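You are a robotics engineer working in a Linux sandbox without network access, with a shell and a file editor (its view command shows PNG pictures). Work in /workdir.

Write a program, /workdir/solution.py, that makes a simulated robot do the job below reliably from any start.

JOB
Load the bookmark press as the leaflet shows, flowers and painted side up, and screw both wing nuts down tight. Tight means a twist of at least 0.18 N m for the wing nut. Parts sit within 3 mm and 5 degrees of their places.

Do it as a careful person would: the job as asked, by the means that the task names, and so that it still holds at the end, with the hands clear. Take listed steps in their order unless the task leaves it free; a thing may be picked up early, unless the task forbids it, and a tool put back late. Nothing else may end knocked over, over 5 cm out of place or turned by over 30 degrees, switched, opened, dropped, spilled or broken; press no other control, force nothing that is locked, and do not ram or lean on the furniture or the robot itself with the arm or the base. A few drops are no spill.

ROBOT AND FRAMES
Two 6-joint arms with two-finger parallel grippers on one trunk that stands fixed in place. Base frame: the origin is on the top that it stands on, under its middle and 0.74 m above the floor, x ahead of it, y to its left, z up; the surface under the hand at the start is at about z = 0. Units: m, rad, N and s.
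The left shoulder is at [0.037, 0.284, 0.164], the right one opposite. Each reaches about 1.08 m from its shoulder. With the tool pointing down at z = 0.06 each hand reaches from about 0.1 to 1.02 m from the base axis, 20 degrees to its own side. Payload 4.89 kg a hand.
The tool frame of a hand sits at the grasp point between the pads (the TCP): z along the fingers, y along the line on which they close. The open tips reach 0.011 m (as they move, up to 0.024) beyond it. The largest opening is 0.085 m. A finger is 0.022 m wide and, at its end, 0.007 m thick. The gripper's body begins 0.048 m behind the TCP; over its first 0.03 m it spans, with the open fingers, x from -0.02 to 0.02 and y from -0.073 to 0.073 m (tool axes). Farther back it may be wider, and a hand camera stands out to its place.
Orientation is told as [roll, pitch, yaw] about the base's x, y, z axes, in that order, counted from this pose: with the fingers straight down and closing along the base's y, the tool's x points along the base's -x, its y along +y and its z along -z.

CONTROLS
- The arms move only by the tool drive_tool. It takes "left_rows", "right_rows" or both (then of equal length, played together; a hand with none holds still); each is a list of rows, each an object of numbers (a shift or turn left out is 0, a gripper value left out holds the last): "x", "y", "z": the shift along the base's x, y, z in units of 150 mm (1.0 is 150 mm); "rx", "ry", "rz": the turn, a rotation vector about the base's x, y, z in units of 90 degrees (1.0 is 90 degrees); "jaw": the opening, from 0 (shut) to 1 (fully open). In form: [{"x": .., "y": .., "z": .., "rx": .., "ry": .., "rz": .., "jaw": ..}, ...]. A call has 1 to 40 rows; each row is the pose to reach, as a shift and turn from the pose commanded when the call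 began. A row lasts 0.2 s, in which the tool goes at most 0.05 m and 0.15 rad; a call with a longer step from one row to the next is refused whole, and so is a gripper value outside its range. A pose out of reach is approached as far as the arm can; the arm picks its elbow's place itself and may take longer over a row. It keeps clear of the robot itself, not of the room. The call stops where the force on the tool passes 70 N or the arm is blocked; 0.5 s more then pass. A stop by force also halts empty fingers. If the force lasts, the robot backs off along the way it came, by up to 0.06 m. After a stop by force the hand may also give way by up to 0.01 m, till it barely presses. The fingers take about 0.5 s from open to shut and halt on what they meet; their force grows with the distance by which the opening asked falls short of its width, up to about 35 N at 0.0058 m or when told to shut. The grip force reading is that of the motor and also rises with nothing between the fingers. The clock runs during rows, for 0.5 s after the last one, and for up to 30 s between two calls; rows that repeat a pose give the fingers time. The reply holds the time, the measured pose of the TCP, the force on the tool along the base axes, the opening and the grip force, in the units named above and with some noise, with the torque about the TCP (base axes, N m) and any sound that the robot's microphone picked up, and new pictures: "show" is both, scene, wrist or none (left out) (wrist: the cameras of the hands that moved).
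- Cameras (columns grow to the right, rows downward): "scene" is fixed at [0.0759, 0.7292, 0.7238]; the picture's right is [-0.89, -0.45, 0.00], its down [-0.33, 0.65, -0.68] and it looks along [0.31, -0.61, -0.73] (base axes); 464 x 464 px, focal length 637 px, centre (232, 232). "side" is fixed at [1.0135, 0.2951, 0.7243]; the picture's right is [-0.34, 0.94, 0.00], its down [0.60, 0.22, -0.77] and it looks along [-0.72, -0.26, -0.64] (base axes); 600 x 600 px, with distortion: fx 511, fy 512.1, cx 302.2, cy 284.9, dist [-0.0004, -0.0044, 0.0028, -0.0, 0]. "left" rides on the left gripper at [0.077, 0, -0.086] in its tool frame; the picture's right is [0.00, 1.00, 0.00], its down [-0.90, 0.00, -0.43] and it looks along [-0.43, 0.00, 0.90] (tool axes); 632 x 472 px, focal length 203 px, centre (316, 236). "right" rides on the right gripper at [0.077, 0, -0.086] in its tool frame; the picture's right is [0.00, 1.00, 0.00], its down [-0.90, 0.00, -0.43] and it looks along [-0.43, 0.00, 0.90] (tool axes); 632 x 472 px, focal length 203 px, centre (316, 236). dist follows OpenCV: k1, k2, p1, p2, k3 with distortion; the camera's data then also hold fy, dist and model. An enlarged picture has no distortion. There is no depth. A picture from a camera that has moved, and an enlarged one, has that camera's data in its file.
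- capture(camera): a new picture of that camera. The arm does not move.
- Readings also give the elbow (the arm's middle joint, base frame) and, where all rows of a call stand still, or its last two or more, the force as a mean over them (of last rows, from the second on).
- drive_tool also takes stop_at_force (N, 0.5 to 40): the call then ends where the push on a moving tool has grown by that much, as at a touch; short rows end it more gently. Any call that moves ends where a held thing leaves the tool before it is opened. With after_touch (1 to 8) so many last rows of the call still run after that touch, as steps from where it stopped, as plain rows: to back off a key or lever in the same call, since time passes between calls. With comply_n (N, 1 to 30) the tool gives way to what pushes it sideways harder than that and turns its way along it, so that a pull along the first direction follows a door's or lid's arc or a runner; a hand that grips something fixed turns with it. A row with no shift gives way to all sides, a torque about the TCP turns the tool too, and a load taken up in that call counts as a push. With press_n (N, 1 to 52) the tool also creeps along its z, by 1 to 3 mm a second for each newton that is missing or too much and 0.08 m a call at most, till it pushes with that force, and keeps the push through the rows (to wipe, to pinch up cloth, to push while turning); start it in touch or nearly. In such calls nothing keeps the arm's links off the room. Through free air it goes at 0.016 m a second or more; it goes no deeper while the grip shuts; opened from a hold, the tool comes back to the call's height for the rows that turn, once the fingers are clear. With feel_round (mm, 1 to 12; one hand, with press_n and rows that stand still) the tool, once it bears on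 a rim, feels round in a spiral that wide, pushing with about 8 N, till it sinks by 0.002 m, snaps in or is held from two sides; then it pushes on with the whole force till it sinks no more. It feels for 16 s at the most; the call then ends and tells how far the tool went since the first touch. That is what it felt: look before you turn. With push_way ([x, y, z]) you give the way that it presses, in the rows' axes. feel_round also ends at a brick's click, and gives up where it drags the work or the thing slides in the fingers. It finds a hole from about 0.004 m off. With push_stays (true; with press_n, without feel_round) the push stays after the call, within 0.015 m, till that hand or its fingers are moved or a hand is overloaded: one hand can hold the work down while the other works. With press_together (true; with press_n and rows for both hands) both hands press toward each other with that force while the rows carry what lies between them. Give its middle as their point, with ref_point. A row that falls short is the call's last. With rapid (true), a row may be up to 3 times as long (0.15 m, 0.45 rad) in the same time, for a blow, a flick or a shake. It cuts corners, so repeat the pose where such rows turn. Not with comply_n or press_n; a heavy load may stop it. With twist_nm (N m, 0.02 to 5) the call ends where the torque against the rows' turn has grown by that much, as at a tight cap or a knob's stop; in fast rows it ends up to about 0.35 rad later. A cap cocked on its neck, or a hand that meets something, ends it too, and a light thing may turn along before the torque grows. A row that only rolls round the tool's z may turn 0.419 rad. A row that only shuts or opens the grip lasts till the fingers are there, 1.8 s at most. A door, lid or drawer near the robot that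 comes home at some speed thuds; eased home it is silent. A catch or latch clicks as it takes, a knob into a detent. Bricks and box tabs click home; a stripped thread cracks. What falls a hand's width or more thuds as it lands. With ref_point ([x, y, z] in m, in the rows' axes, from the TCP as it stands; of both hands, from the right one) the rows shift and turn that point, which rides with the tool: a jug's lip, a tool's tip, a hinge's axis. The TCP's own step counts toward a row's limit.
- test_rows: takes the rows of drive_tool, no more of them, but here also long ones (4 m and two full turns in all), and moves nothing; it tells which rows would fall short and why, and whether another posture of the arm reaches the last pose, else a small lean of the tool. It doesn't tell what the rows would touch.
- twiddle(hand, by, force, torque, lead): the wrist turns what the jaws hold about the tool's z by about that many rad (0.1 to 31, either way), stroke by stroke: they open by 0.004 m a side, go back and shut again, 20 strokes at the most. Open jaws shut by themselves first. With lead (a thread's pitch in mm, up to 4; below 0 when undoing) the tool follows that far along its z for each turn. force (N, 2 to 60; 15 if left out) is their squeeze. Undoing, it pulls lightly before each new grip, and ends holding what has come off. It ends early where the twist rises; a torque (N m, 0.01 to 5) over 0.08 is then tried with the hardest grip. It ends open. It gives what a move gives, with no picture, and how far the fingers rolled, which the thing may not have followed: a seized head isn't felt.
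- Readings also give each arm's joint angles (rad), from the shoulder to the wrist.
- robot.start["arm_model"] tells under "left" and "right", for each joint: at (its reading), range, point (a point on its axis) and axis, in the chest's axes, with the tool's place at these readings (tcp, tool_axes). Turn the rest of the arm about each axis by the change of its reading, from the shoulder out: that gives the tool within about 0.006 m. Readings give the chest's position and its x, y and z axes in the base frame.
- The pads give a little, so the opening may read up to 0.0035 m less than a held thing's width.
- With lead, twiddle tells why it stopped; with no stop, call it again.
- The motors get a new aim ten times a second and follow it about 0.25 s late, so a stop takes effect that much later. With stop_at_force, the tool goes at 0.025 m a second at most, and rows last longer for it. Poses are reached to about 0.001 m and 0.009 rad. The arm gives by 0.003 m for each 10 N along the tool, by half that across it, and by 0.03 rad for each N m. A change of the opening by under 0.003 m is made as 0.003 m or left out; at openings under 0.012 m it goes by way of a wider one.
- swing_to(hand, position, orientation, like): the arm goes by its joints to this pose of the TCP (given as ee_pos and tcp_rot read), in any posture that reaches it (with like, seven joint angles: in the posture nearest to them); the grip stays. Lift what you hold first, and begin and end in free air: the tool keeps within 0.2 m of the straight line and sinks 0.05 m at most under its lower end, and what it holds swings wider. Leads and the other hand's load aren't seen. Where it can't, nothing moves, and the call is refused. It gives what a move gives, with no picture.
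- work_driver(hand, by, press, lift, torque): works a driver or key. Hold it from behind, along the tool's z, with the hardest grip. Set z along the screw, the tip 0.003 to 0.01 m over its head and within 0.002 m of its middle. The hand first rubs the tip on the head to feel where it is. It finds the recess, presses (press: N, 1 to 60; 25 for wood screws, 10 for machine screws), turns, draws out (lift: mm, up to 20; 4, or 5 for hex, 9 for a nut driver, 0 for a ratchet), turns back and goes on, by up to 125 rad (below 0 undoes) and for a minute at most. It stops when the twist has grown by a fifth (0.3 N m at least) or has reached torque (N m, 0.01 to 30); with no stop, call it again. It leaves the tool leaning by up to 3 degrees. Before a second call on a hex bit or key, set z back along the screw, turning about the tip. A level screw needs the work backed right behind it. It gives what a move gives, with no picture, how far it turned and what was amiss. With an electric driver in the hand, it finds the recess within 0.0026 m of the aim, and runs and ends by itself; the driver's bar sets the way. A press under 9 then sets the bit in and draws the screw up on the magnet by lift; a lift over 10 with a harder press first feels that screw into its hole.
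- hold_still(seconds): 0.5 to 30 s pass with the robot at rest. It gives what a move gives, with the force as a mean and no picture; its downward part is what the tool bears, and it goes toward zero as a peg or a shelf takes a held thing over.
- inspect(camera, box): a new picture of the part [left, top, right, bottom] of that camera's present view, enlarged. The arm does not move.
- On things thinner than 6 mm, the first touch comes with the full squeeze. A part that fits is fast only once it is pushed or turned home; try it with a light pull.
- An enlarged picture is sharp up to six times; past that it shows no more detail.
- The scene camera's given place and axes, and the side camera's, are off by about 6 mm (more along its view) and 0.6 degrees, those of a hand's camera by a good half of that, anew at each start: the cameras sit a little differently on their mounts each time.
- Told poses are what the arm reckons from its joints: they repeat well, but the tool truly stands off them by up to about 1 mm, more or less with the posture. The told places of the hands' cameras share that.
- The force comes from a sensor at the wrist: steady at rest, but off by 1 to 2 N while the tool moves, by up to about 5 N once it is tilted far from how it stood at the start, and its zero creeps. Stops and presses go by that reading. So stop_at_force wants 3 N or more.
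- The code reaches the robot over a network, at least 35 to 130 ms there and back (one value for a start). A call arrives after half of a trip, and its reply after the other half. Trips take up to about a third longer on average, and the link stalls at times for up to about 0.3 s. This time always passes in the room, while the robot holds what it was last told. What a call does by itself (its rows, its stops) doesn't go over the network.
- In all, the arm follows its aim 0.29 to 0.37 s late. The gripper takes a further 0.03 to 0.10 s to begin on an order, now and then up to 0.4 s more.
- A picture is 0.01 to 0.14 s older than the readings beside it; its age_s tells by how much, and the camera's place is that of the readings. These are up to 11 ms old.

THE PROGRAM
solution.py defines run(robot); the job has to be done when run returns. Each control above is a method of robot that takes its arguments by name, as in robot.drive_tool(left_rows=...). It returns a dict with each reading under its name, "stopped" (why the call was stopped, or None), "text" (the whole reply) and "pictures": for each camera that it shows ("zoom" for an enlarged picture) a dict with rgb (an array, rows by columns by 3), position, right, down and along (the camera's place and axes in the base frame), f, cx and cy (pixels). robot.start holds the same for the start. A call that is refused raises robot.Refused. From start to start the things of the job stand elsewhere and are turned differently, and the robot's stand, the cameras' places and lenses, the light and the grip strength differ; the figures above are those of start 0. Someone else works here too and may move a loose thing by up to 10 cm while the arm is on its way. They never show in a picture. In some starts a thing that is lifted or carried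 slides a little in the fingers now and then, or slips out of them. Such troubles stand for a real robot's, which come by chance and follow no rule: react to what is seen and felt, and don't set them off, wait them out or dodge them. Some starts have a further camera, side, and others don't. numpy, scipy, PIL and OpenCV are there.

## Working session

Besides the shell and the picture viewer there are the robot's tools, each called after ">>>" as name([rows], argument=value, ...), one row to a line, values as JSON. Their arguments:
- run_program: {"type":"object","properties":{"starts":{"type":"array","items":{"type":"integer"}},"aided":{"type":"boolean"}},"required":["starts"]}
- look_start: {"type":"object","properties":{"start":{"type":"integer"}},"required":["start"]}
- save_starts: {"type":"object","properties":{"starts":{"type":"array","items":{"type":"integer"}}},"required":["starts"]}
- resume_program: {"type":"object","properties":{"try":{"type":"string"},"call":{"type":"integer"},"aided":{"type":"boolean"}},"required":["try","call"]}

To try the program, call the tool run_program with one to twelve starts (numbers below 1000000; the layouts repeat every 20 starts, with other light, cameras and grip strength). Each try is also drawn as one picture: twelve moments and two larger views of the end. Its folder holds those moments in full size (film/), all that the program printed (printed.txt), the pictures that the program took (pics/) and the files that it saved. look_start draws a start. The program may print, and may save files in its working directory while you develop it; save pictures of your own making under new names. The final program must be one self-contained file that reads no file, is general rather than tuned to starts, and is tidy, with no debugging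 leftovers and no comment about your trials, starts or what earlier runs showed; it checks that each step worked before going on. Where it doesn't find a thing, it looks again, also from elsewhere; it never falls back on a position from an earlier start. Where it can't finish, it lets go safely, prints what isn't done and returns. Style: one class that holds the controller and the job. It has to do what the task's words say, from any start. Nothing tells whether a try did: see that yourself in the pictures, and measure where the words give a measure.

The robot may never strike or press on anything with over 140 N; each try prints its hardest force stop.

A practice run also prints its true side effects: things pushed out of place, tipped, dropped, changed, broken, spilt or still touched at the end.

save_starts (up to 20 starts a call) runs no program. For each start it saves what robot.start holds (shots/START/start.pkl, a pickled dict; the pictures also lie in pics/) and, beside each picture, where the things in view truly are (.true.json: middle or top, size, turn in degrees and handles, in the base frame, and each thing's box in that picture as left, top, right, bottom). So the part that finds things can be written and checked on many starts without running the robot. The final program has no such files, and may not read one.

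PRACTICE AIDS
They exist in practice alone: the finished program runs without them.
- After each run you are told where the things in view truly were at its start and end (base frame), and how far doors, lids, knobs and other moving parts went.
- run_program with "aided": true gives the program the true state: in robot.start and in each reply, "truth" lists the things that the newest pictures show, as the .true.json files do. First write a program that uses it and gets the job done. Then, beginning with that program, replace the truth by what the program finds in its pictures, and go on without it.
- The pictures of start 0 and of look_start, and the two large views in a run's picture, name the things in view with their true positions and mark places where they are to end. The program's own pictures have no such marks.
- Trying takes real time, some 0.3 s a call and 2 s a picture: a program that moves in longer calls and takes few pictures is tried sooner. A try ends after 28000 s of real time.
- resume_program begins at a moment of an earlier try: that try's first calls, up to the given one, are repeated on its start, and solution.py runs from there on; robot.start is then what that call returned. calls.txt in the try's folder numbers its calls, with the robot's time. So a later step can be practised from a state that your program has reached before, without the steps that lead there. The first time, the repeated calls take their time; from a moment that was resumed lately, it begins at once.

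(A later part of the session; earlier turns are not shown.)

View /workdir/tl_918.png

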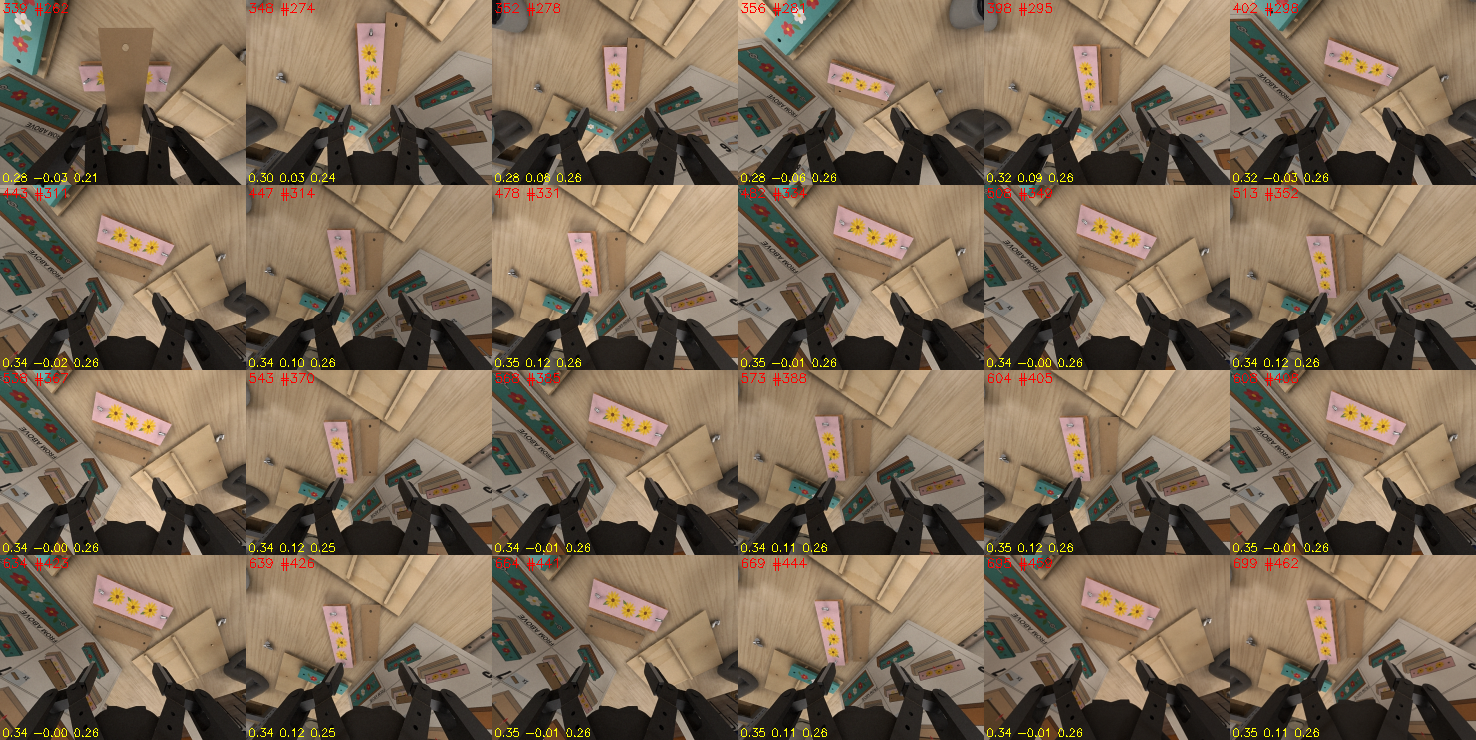

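View /workdir/tl_916.png

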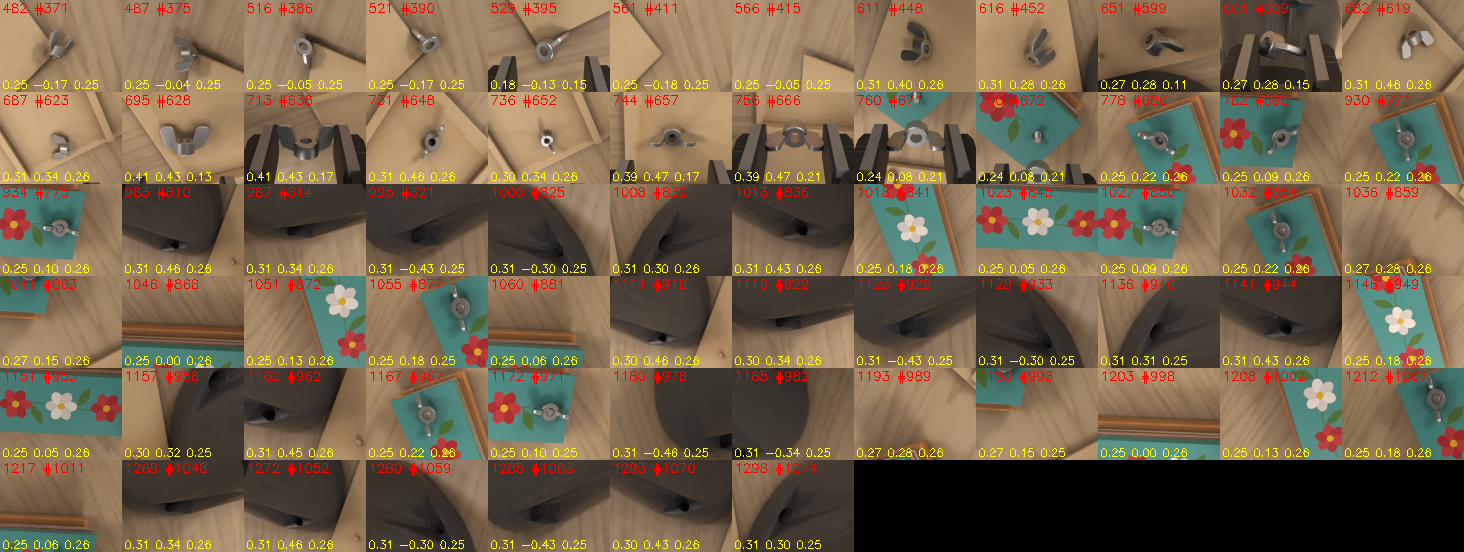

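```bash
cd /workdir && wc -l core.py && grep -n "    def \|^def \|^class " core.py
```

```text
1657 core.py
65:def rot(vector):
69:def unrot(matrix):
73:def wrap(angle):
77:def frame(place=(0, 0, 0), axes=np.eye(3)):
83:def level(x, y, z, yaw=0.0):
87:def tool_at(place, yaw=0.0, pitch=0.0, bank=0.0):
92:def apply(pose, points):
96:def shifted(pose, by):
100:def heading(pose):
104:def tilt(pose):
108:def gap(a, b):
113:def lean_and_yaw(tool):
119:def between(start, goal, step, long_way=False):
131:def box(x0, x1, y0, y1):
135:def grid(xs, ys):
139:def circle(radius, x=0.0, corners=16):
144:def prism(polygon, low, high, spacing=None, place=np.eye(4), rims=(-1, 1)):
155:    def fractions(length):
174:def join(*parts):
179:def solids_at(shape, pose):
183:def sheet_shape(kind):
189:def turned_over(kind, sheet):
194:def press_shape(top):
202:def rest_board_shape():
208:def bolt_shape(length):
214:def nut_shape():
223:def finger_reach(opening):
228:def finger_corners(opening):
232:def gripper_shape(opening, spacing=None):
243:def gripper_points(opening):
249:def room(points, solids):
254:def lift_over(points, solids):
260:def hidden(eye, points, solids):
272:def outline(shape, pose, eye):
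283:def told_pose(picture):
288:def project(view, points):
293:def in_sight(view, points):
299:def sample(image, pixels):
303:def chroma(colours):
308:def top_view(view, middle, half, cell):
320:def search(view, shape, guesses, radius, cell):
331:    def cells(points):
354:def edge_offsets(view, points, tangents, reach):
376:def fit(views, shape, guess, freedom, reach=0.003):
404:def distinct(sheets):
413:class BookmarkPress:
416:    def __init__(self, robot):
443:    def call(self, control, **arguments):
452:    def pose(self, hand):
456:    def opening(self, hand):
459:    def stack_top(self):
462:    def forward(self, hand, angles):
473:    def joints_for(self, hand, angles, goal):
486:    def clearance(self, hand, angles, opening):
513:    def route(self, hand, goals, opening=None, step=0.04):
533:    def rows(start, path):
542:    def from_base(self, place):
546:    def plan(self, hand, goal, *further, opening=None):
548:        def thinned(poses, count):
564:    def follow(self, hand, path, **options):
576:    def go(self, hand, path):
582:    def travel(self, hand, goal):
585:    def travel_near(self, hand, goal):
590:    def move(self, hand, goal):
593:    def rise(self, hand, height):
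596:    def settle(self, hand, goal):
604:    def lower(self, hand, goal, gently=0.008, force=3):
610:    def turn(self, hand, angle, pace, sink=0.0, **options):
616:    def ease_off(self, hand):
623:    def grip(self, hand, opening):
627:    def park(self, hand, tucked=False):
634:    def choose(self, hand, place=(0, 0)):
640:    def hands_for(self, place):
643:    def take_hold(self, hand, part, widths, rests):
654:    def holds(self, hand):
659:    def check_grip(self, hand):
663:    def release(self, hand):
668:    def put_back(self, hand):
679:    def let_go(self, hand):
691:    def persist(self, tries, step, *arguments):
705:    def view(self, hand, picture):
715:    def look(self, hand):
718:    def magnify(self, view, point, size):
728:    def survey(self, hand, stations):
737:    def tints(self, view, points):
744:    def coloured(self, view, kind, points):
748:    def find_slabs(self, views, kind, guesses, radius, freedom):
760:    def any_way_round(self, views, kind, middle, radius, freedom, slope=0.0, bank=0.0):
765:    def may_lie(self, sheet):
769:    def look_twice(self, place):
779:    def find_on_rails(self, hand, views, depth_errors):
790:    def calibrate(self, hand, views, sheets):
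805:        def unpack(values):
810:        def misses(values):
825:    def find_leaflet(self, views):
845:    def take_stock(self):
869:    def press_or_middle(self):
872:    def see_press(self, views):
881:    def see_board(self, views, place):
891:    def bolt(self, end):
894:    def see_bolt(self, view, end):
903:    def sight_bolts(self, hand, station, ends, see_load, heights):
923:    def recheck_press(self, hand):
930:    def levelled(self, views, kind, sheet, support):
941:    def top_side(self, views, kind, sheet):
954:    def sharpened(self, views, kind, sheet, support):
966:    def trust(self, pose):
970:    def spot_sheet(self, views, kind, place):
972:        def possible(pose, support):
977:        def distance(pose):
994:    def find_sheet(self, kind):
1012:    def things(self):
1019:    def clutter(self):
1022:    def pinches(self, kind, sheet):
1038:    def strokes(self, kind, sheet):
1065:    def draw_clear(self, kind, sheet):
1089:    def take_sheet(self, kind, sheet):
1094:        def pinch(depth):
1097:        def look_again():
1124:    def take_by_faces(self, kind, sheet):
1145:    def hand_over(self, giver, kind, held):
1171:    def see_held_sheet(self, view, kind, held):
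1188:    def slip_on(self, hand, kind, held):
1190:        def crosswise():
1194:        def tool_for(clearance):
1218:    def seated(self, kind):
1220:        def covered(x, y):
1234:    def in_place(self, kind, sheet):
1239:    def lay(self, kind):
1260:    def steel_spots(self, views):
1282:    def best_nut(self, views, starts, freedom):
1286:    def examine(self, place, attitudes):
1305:    def find_nut(self):
1307:        def places():
1332:    def ways_to_set_down(held):
1341:    def nut_pinches(self, nut):
1363:    def nut_grabs(self, nut):
1384:    def nut_grips(self, nut):
1393:    def level_nut(self, nut):
1413:    def take_nut(self, nut):
1447:    def ready_for_bolt(self, hand, held):
1451:    def set_down(self, hand, held):
1469:    def see_held_nut(self, view, held, least_support=0.3):
1482:    def stroke_start(self, hand, end):
1491:    def start_thread(self, hand, held):
1493:        def twirl(angle):
1527:    def off_bolt(self, nut, end):
1530:    def see_nut_on_bolt(self, end):
1543:    def grip_wings(self, hand):
1547:    def screw_down(self, hand, nut, top_yaw, seated):
1589:    def tighten(self, end):
1604:    def fasten(self):
1628:    def run(self):
1656:def run(robot):
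```

```bash
cd /workdir && sed -n 1,64p core.py && sed -n 183,262p core.py && sed -n 413,704p core.py
```

```text
"""Load the bookmark press in the leaflet's order and screw both wing nuts tight.

Poses are 4 x 4 matrices in the base frame. Things are found by matching the edges of their
shapes to the pictures of the hand cameras, which are calibrated on the sheets first.
"""
import contextlib
import functools
import itertools

import cv2
import numpy as np
from numpy.linalg import inv, norm
from scipy.optimize import least_squares
from scipy.spatial.transform import Rotation

DEG = np.pi / 180
UP = np.array([0.0, 0.0, 1.0])
DOWN = np.diag([-1.0, 1.0, -1.0])
SIDE = {"left": 1, "right": -1}
OTHER = {"left": "right", "right": "left"}
TABLE = np.array([[0, 0, 1, 0]])       # a solid is given by the planes that bound it
MISHAPS = (RuntimeError, ValueError)   # a step did not work, or its pictures gave nothing to reckon with

# The layers from the base up, as the leaflet shows them.
ORDER = ("card", "pansy blotter", "card", "daisy blotter", "card", "painted board")
THICKNESS = {"base": 0.020, "card": 0.004, "pansy blotter": 0.005, "daisy blotter": 0.005, "painted board": 0.012}
# Colours as (log red/green, log blue/green), counted from the table's wood.
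TINT = {"base": (0.17, -0.19), "card": (0.055, -0.06), "pansy blotter": (-0.115, 0.16), "daisy blotter": (0.04, 0.26),
        "painted board": (-0.68, 0.22), "steel": (-0.13, 0.22), "leaflet": (-0.09, 0.14)}

BOARD_TOP, RAIL_TOP = 0.009, 0.019
SHEET_WIDTH = 0.056
BOLT_X, BOLT_TOP, THREAD_PITCH = 0.078, 0.063, 0.001
THREAD_BITE = 0.0024   # how far a nut is down its bolt, at the least, when the thread has taken it
NUT_SPAN, NUT_HEIGHT = 0.032, 0.018
WING_MM = [(4.5, 1.3), (12.2, 4.8), (12.9, 5.8), (16, 14.4), (15.9, 15.7), (15.1, 17.2), (13.8, 18), (9.3, 18),
           (8.2, 17.4), (7.5, 16.2), (4.5, 5.6)]
TWIST = 0.31       # N m, well over the 0.18 that counts as tight
HOLD_DOWN = 25     # N on the nut, so that the loose press does not turn along
TRAVEL_Z = 0.12
WALL_CORNER = (0.24, 0.6)   # a wall stands at the table's left edge: from this x on, and this far from its middle
SLACK = 0.008      # how much wider than a part the fingers open for it
NUT_OPENING = NUT_SPAN + SLACK
ARM_GIVE = (0.00015, 0.00015, 0.0003)   # m per N, with the fingers down

# Where the left hand looks from (x, y, z, yaw in degrees); the right hand mirrors it.
OVERVIEW = ((0.39, 0.15, 0.24, 0), (0.37, 0.33, 0.22, 0), (0.34, 0.26, 0.22, 110), (0.34, 0.26, 0.22, -110))
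CLOSE_VIEWS = ((0.36, 0.27, 0.13, -110), (0.41, 0.24, 0.13, 0), (0.36, 0.27, 0.13, 110))
# How a sheet may lie: the height of its middle, and its slope along and across in degrees.
LEANS = ((0.016, 0, 22), (0.032, 0, 18), (0.018, 8, 0), (0.038, 17, 0), (0.02, 0, 38), (0.035, 0, 38), (0.025, 10, 18),
         (0.025, 10, -18), (0.045, 28, 0), (0.025, 0, 54), (0.05, 0, 54), (0.028, 0, 70), (0.058, 0, 35))
LIES = [(z, 0, 0) for z in (0.025, 0.005, 0.045, 0.068)]
LIES += [(z, sign * along, sign * across) for z, along, across in LEANS for sign in (-1, 1)]
LIES += [(z, 0, 90) for z in (0.028, 0.04, 0.052, 0.064)]
# How a nut may lie: the slope of its bore and its roll about it, in degrees. The first is upright.
NUT_ATTITUDES = [(0, 0), (180, 0), *itertools.product((30, 55, 72, 90, 115, 135, 155), (0, -19, 19, -40, 40))]
# How far a fit may move a sheet (x, y, z, and about them) that lies at a known height, about so, or anyhow.
FLAT = (0.01, 0.01, 1e-5, 1e-4, 1e-4, 0.05)
STEADY = (0.01, 0.01, 0.004, 0.02, 0.03, 0.05)
LOOSE = (0.01, 0.01, 0.01, 0.2, 0.1, 0.05)


# ---------------------------------------------------------------- poses

def sheet_shape(kind):
    """A sheet; the origin is the middle of its top."""
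    holes = [prism(circle(0.0036, x), 0, 0, 0.005, rims=[1]) for x in (-BOLT_X, BOLT_X)]
    return join(prism(box(-0.0949, 0.0949, -0.0279, 0.0279), -THICKNESS[kind], 0, 0.005), *holes)


def turned_over(kind, sheet):
    """The pose of the same sheet with its other side counted as the top."""
    return sheet @ frame(-THICKNESS[kind] * UP, rot([np.pi, 0, 0]))


def press_shape(top):
    """The base with its bolts and a stack that ends at this height; the origin is the middle of that top."""
    bottom = THICKNESS["base"] - top
    parts = [prism(circle(0.003, x, 8), 0, BOLT_TOP - top, 0.005, rims=[1]) for x in (-BOLT_X, BOLT_X)]
    parts += [prism(box(-0.0949, 0.0949, -0.0279, 0.0279), bottom, 0, 0.005)] if bottom < 0 else []
    return join(prism(box(-0.0998, 0.0998, -0.0348, 0.0348), -top, bottom - 0.0006, 0.005), *parts)


def rest_board_shape():
    """A board with two rails for three sheets; the origin is on the table, under the middle sheet."""
    rails = [prism(box(x - 0.004, x + 0.004, -0.12, 0.12), BOARD_TOP, RAIL_TOP, 0.01) for x in (-0.0525, 0.0525)]
    return join(prism(box(-0.173, 0.107, -0.12, 0.12), 0, BOARD_TOP, 0.01), *rails)


def bolt_shape(length):
    """The free end of a bolt; the origin is the middle of its top."""
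    return join(prism(circle(0.003), -length, -0.0008, 0.002, rims=[1]),
                prism(circle(0.0022), -0.0008, 0, 0.002, rims=[1]))


def nut_shape():
    """A wing nut about its middle: x from wing tip to wing tip, z from the boss to the wings."""
    wing, foot = np.array(WING_MM) / 1000 - [0, NUT_HEIGHT / 2], 0.0001 - NUT_HEIGHT / 2
    wings = [prism(wing, -0.0012, 0.0012, 0.0016, frame(axes=rot(UP * yaw) @ rot([np.pi / 2, 0, 0])))
             for yaw in (0, np.pi)]
    bore = [prism(circle(0.0035), z, z, 0.002, rims=[rim]) for z, rim in ((foot, -1), (-0.001, 1))]
    return join(prism(circle(0.0068, corners=24), foot, -0.001, 0.0016), *wings, *bore)


def finger_reach(opening):
    """How far the finger tips stand beyond the TCP."""
    return np.sqrt(0.05715 ** 2 - (opening / 2 - 0.0054) ** 2) - 0.0329


def finger_corners(opening):
    return np.array([[x, y * opening / 2, finger_reach(opening)] for x in (-0.011, 0.011) for y in (-1, 1)])


def gripper_shape(opening, spacing=None):
    tip, root, half = finger_reach(opening), finger_reach(opening) - 0.04, opening / 2
    parts = [prism(box(-0.04, 0.04, -0.045, 0.045), -0.15, -0.064, spacing)]
    for mirror in (level(0, 0, 0), level(0, 0, 0, np.pi)):
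        parts += [prism(box(-0.012, 0.012, half, half + 0.009), root, tip + 0.001, spacing, mirror),
                  prism(box(-0.012, 0.012, half + 0.005, half + 0.016), root, tip - 0.008, spacing, mirror),
                  prism(box(-0.02, 0.02, min(half, 0.01 + opening / 5), half + 0.03), -0.09, root, spacing, mirror)]
    return join(*parts)


@functools.cache
def gripper_points(opening):
    """Points on the gripper's edges and on the ends of its fingers."""
    ends = grid(np.linspace(-0.012, 0.012, 7), np.outer((-1, 1), opening / 2 + np.array([0, 0.0045, 0.009])).ravel())
    return np.r_[gripper_shape(opening, 0.006)["edges"][:, 0] - 0.001 * UP, ends + finger_reach(opening) * UP]


def room(points, solids):
    """About the least distance from points to solids; below zero if they cut in."""
    return min((points @ solid[:, :3].T + solid[:, 3]).max(1).min() for solid in solids)


def lift_over(points, solids):
    """How far points have to rise to be above solids that stand on the table."""
    roofs = [solid[solid[:, 2] > -0.01] for solid in solids]
    return max((-(points @ roof[:, :3].T + roof[:, 3]) / np.maximum(roof[:, 2], 1e-6)).min(1).max() for roof in roofs)


def hidden(eye, points, solids):
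    """Which points have a solid between them and the eye."""
    covered = np.zeros(len(points), bool)
class BookmarkPress:
    """Drives both arms through the job. A step that did not work raises RuntimeError and is tried anew."""

    def __init__(self, robot):
        self.robot, self.now = robot, robot.start
        self.arms = robot.start["arm_model"]
        self.shapes = {kind: sheet_shape(kind) for kind in ORDER}
        self.shapes.update({"press": press_shape(THICKNESS["base"]), "rest board": rest_board_shape()})
        self.nut = nut_shape()
        self.mount = {hand: inv(self.pose(hand)) @ told_pose(robot.start["pictures"][hand]) for hand in SIDE}
        self.wood = {}            # the table's colour in each camera
        self.leaflet = None       # the middle of its foot
        self.stand = []           # the solid that the leaflet and its stand fill
        self.middle = -0.12       # y of the table's middle; till it is measured, the wall is taken to be near
        self.press = None
        self.places = {}          # kind: where the loose sheets of that kind were seen
        self.boards = {}          # hand: the pose of the rest board on its side
        self.stack = ["base"]
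        self.nuts = []            # the ends of the press (-1, 1) whose bolts bear a nut
        self.tight = set()
        self.active = "left"
        self.free_rails = []      # poses on the rails that sheets have been taken from
        self.load = {}            # hand: its part's widths, pose in the tool's frame and resting places
        self.misses = []          # the tool's poses in the grips on a nut that have failed in a row
        self.decoys = []          # places where the part in work seemed to lie, but did not
        self.last_place = None    # where the part in work was last seen, put or lost
        self.vain_searches = 0    # searches for a sheet that have failed in a row

    # ------------------------------------------------------------ readings and the arms' geometry

    def call(self, control, **arguments):
        try:
            reply = getattr(self.robot, control)(**arguments)
        except self.robot.Refused as refusal:
            raise RuntimeError(f"{control} was refused: {refusal}") from refusal
        if "left_ee_pos" in reply:
            self.now = reply
        return reply

    def pose(self, hand):
        turn = Rotation.from_euler("xyz", self.now[hand + "_tcp_rot"]).as_matrix()
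        return frame(self.now[hand + "_ee_pos"], turn @ DOWN)

    def opening(self, hand):
        return float(np.clip(self.now[hand + "_grip_width"], 0, 0.085))

    def stack_top(self):
        return sum(THICKNESS[kind] for kind in self.stack)

    def forward(self, hand, angles):
        """The tool's pose and each joint's point and axis at these angles."""
        arm, link = self.arms[hand], frame(self.now["chest position"], np.transpose(self.now["chest axes"]))
        points, axes = [], []
        for point, axis, angle in zip(np.array(arm["point"]), np.array(arm["axis"]), angles - arm["at"]):
            points.append(apply(link, point))
            axes.append(link[:3, :3] @ axis)
            turn = rot(axis * angle)
            link = link @ frame(point - turn @ point, turn)
        return link @ frame(arm["tcp"], np.transpose(arm["tool_axes"])), np.array(points), np.array(axes)

    def joints_for(self, hand, angles, goal):
        """The angles near these that put the tool at the goal, or None."""
        low, high = np.transpose(self.arms[hand]["range"])
        for _ in range(20):
            tool, points, axes = self.forward(hand, angles)
            miss = np.r_[goal[:3, 3] - tool[:3, 3], unrot(goal[:3, :3] @ tool[:3, :3].T)]
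            if norm(miss) < 1e-3:
                return angles if np.all((angles > low + 0.02) & (angles < high - 0.02) | (low == high)) else None
            jacobian = np.vstack([np.cross(axes, tool[:3, 3] - points).T, axes.T])
            change = jacobian.T @ np.linalg.solve(jacobian @ jacobian.T + 1e-5 * np.eye(6), miss)
            angles = angles + change * min(1, 0.3 / np.abs(change).max())
        return None

    def clearance(self, hand, angles, opening):
        """The least room between the arm, as a set of balls, and the table, the room, the leaflet and the press.

        The gripper also has to keep so far from its own forearm that it can open fully.
        """
        tool, points, _ = self.forward(hand, angles)
        half = opening / 2
        fingers = [[0, s * (half + 0.005), z, r] for s in (-1, 1) for z, r in ((0.005, 0.009), (-0.02, 0.013))]
        body = [[0, s * y, z, 0.02] for s in (-1, 1) for y, z in ((half + 0.008, -0.045), (half / 2 + 0.032, -0.07))]
        wrist = [[0, 0, z, 0.038] for z in (-0.095, -0.125, -0.16, -0.2)] + [[0, 0, -0.242, 0.058]]
        camera = [[0.072, 0, -0.1, 0.03]]
        balls = np.array(fingers + body + wrist + camera)
        centres = np.r_[apply(tool, balls[:, :3]), np.linspace(points[3], points[4], 5), points[5:6]]
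        radii = np.r_[balls[:, 3], [0.06] * 6]
        x, y, z = centres.T
        wall = np.maximum(WALL_CORNER[0] - x, WALL_CORNER[1] + self.middle - y) - 1.25 * radii
        forearm, gripper = points[4] - points[3], apply(tool, gripper_points(0.085)) - points[3]
        fold = norm(gripper - np.outer(np.clip(gripper @ forearm / (forearm @ forearm), 0, 1), forearm), axis=1) - 0.08
        gaps = [(z - radii)[len(fingers):] - RAIL_TOP, 0.72 - np.abs(y) - radii, wall, fold]
        gaps += [(centres @ solid[:, :3].T + solid[:, 3]).max(1) - radii for solid in self.stand]
        if self.press is not None:
            solid = solids_at(prism(box(-0.1, 0.1, -0.035, 0.035), 0, self.stack_top() + 0.012), self.press)[0]
            gaps.append(((centres @ solid[:, :3].T + solid[:, 3]).max(1) - radii)[len(fingers):])
        return np.concatenate(gaps).min()

    # ------------------------------------------------------------ moving

    def route(self, hand, goals, opening=None, step=0.04):
        """Row poses through the goals that keep within the joints' ranges and off the room, or None."""
        opening = self.opening(hand) if opening is None else opening
        for long_way in (False, True):
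            angles, path = np.array(self.now[hand + "_joint angles"]), [self.pose(hand)]
            least = min(0, self.clearance(hand, angles, opening) - 0.001)
            for goal in goals:
                high = min(path[-1][2, 3], goal[2, 3]) > TRAVEL_Z - 0.015
                legs = between(path[-1], goal, step, long_way and high and gap(path[-1], goal)[1] > 0.3)
                long_way = long_way and len(legs) < 22
                path += legs
            for pose in path[1:]:
                angles = self.joints_for(hand, angles, pose)
                if angles is None or self.clearance(hand, angles, opening) < least:
                    break
            else:
                return path[1:]
        return None

    @staticmethod
    def rows(start, path):
        rows, last = [], np.zeros(3)
        for pose in path:
            turn = unrot(pose[:3, :3] @ start[:3, :3].T)
            last = turn if norm(turn - last) < np.pi else turn * (1 - 2 * np.pi / norm(turn))
            move = np.r_[(pose[:3, 3] - start[:3, 3]) / 0.15, last / (np.pi / 2)]
            rows.append(dict(zip(("x", "y", "z", "rx", "ry", "rz"), move.tolist())))
        return rows

    def from_base(self, place):
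        """The level vector from the nearer arm's base to a place."""
        return min(((place - arm["point"][0]) * [1, 1, 0] for arm in self.arms.values()), key=norm)

    def plan(self, hand, goal, *further, opening=None):
        """A path over the things on the table to the goal, from which the further poses can be reached, or None."""
        def thinned(poses, count):
            return poses[::-1][::len(poses) // count + 1][::-1]

        start, outward = self.pose(hand), self.from_base(goal[:3, 3])
        rise, above = (shifted(pose, UP * max(0, TRAVEL_Z - pose[2, 3])) for pose in (start, goal))
        hub = tool_at([0.36, 0.18 * SIDE[hand], 0.25])
        margin = [shifted(pose, -0.005 * outward / norm(outward)) for pose in (above, goal)]
        for goals in ([rise, above, goal], [rise, hub, above, goal]):
            path = self.route(hand, goals + list(further), opening)
            if path:
                end = 1 + next(i for i, pose in enumerate(path) if max(gap(pose, goal)) < 1e-6)
                rows = self.rows(start, thinned(path[:end], 26) + margin + thinned(path[end:], 12))
                if not any("short" in key for key in self.call("test_rows", **{hand + "_rows": rows})):
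                    return path[:end]
        return None

    def follow(self, hand, path, **options):
        """Drive along a path; True if the call was stopped."""
        start, path = self.pose(hand), path + path[-1:]
        for i in range(0, len(path), 40):
            if self.call("drive_tool", **{hand + "_rows": self.rows(start, path[i:i + 40])}, **options)["stopped"]:
                return True
            start = path[i:i + 40][-1]
        distance, angle = gap(self.pose(hand), path[-1])
        if distance > 0.008 or angle > 0.05:
            raise RuntimeError(f"the {hand} hand fell short of its goal")
        return False

    def go(self, hand, path):
        if path is None:
            raise RuntimeError(f"the {hand} hand has no clear way")
        if self.follow(hand, path):
            raise RuntimeError(self.now["stopped"])

    def travel(self, hand, goal):
        self.go(hand, self.plan(hand, goal))

    def travel_near(self, hand, goal):
        """Travel to a pose that need not be met exactly: if it is barred, to one farther in or ahead."""
        shifts = ([x, -y * SIDE[hand], 0] for y in (0, 0.04, 0.08, 0.12) for x in (0, 0.04))
        self.go(hand, next(filter(None, (self.plan(hand, shifted(goal, shift)) for shift in shifts)), None))

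    def move(self, hand, goal):
        self.go(hand, self.route(hand, [goal]))

    def rise(self, hand, height):
        self.move(hand, shifted(self.pose(hand), UP * max(0, height - self.pose(hand)[2, 3])))

    def settle(self, hand, goal):
        """Move, then take out what the joints' play leaves over."""
        for _ in range(4):
            self.move(hand, goal)
            distance, angle = gap(self.pose(hand), goal)
            if distance < 0.0003 and angle < 0.003:
                break

    def lower(self, hand, goal, gently=0.008, force=3):
        """Go straight to the goal, slowly at the end; True if a touch ended it."""
        start = self.pose(hand)
        near = shifted(goal, (start - goal)[:3, 3] * gently / max(gap(start, goal)[0], gently))
        return self.follow(hand, between(start, near, 0.004) + between(near, goal, 0.001), stop_at_force=force)

    def turn(self, hand, angle, pace, sink=0.0, **options):
        """Turn the hand about the vertical; True if the call was stopped."""
        steps = np.linspace(0, 1, int(abs(angle) / pace) + 2)[1:]
        rows = [{"rz": float(angle * t / (np.pi / 2)), "z": float(-sink * t / 0.15)} for t in steps]
        return bool(self.call("drive_tool", **{hand + "_rows": rows}, **options)["stopped"])

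    def ease_off(self, hand):
        """Give way to the force on the hand, upward and then sideways, so that it does not spring when it opens."""
        for ways in (UP, 1 - UP):
            give = ways * self.now[hand + "_ft_force"] * ARM_GIVE
            if norm(give) > 0.0008:
                self.call("drive_tool", **{hand + "_rows": [dict(zip("xyz", (give / 0.15).tolist()))] * 2})

    def grip(self, hand, opening):
        self.call("drive_tool", **{hand + "_rows": [{"jaw": opening / 0.085}] * 2})
        return self.opening(hand)

    def park(self, hand, tucked=False):
        """Raise the hand out of the way; tucked in, the arm also leaves room for the other hand round its base."""
        side = SIDE[hand]
        rest = tool_at([0.13, 0.15 * side, 0.64], -70 * DEG * side) if tucked else tool_at([0.38, 0.33 * side, 0.45])
        if self.pose(hand)[2, 3] < rest[2, 3] - 0.01:
            self.travel_near(hand, rest)

    def choose(self, hand, place=(0, 0)):
        """Give this hand the table, for work at this place."""
        self.park(OTHER[hand], place[0] < 0.3 and place[1] * SIDE[hand] < -0.1)
        self.active = hand
        return hand

    def hands_for(self, place):
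        return sorted(SIDE, key=lambda hand: -SIDE[hand] * place[1] - 0.1 * (hand == self.active))

    def take_hold(self, hand, part, widths, rests):
        """Shut the fingers slowly on a part whose width is in this range, and lift it. Returns its pose in the hand."""
        held = inv(self.pose(hand)) @ part
        openings = np.arange(max(0, widths[0] - 0.003), self.opening(hand) - 0.003, 0.0034)
        self.call("drive_tool", **{hand + "_rows": [{"jaw": float(opening / 0.085)} for opening in openings[::-1]]})
        self.load[hand] = {"widths": widths, "held": held, "rests": rests}
        self.check_grip(hand)
        self.rise(hand, TRAVEL_Z)
        self.check_grip(hand)
        return held

    def holds(self, hand):
        """Whether the fingers squeeze, at an opening that fits their part."""
        least, most = self.load[hand]["widths"] if hand in self.load else (0, 0)
        return least < self.opening(hand) < most and self.now[hand + "_grasp_force"] > 4

    def check_grip(self, hand):
        if not self.holds(hand):
            raise RuntimeError(f"the {hand} hand does not hold its part")

    def release(self, hand):
        """Open the fingers clear of the part, and note where it is left."""
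        self.last_place = apply(self.pose(hand), self.load.pop(hand)["held"][:3, 3])
        self.grip(hand, float(np.clip(self.opening(hand) + 0.014, 0.042, 0.085)))

    def put_back(self, hand):
        """Lower the held part onto the first of its resting places that the hand can reach."""
        for rest, turn in itertools.product(self.load[hand]["rests"], (0, np.pi)):
            tool = rest @ level(0, 0, 0, turn) @ inv(self.load[hand]["held"])
            path = self.plan(hand, shifted(tool, 0.035 * UP), tool)
            if path:
                self.go(hand, path)
                self.lower(hand, tool, 0.02)
                return
        self.lower(hand, shifted(self.pose(hand), UP * (0.02 - self.pose(hand)[2, 3])))

    def let_go(self, hand):
        """Put down what the hand still holds, open and rise."""
        with contextlib.suppress(*MISHAPS):
            if self.holds(hand):
                self.put_back(hand)
        if hand in self.load:
            self.release(hand)
        elif self.opening(hand) < 0.04:
            self.ease_off(hand)
            self.grip(hand, 0.042)
        self.rise(hand, TRAVEL_Z)

    def persist(self, tries, step, *arguments):
        """Do a step; after a mishap, free the hands and do it anew."""
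        for left in reversed(range(tries)):
            try:
                return step(*arguments)
            except MISHAPS:
                for hand in SIDE:
                    with contextlib.suppress(*MISHAPS):
                        self.let_go(hand)
                if not left:
                    raise

    # ------------------------------------------------------------ looking
```

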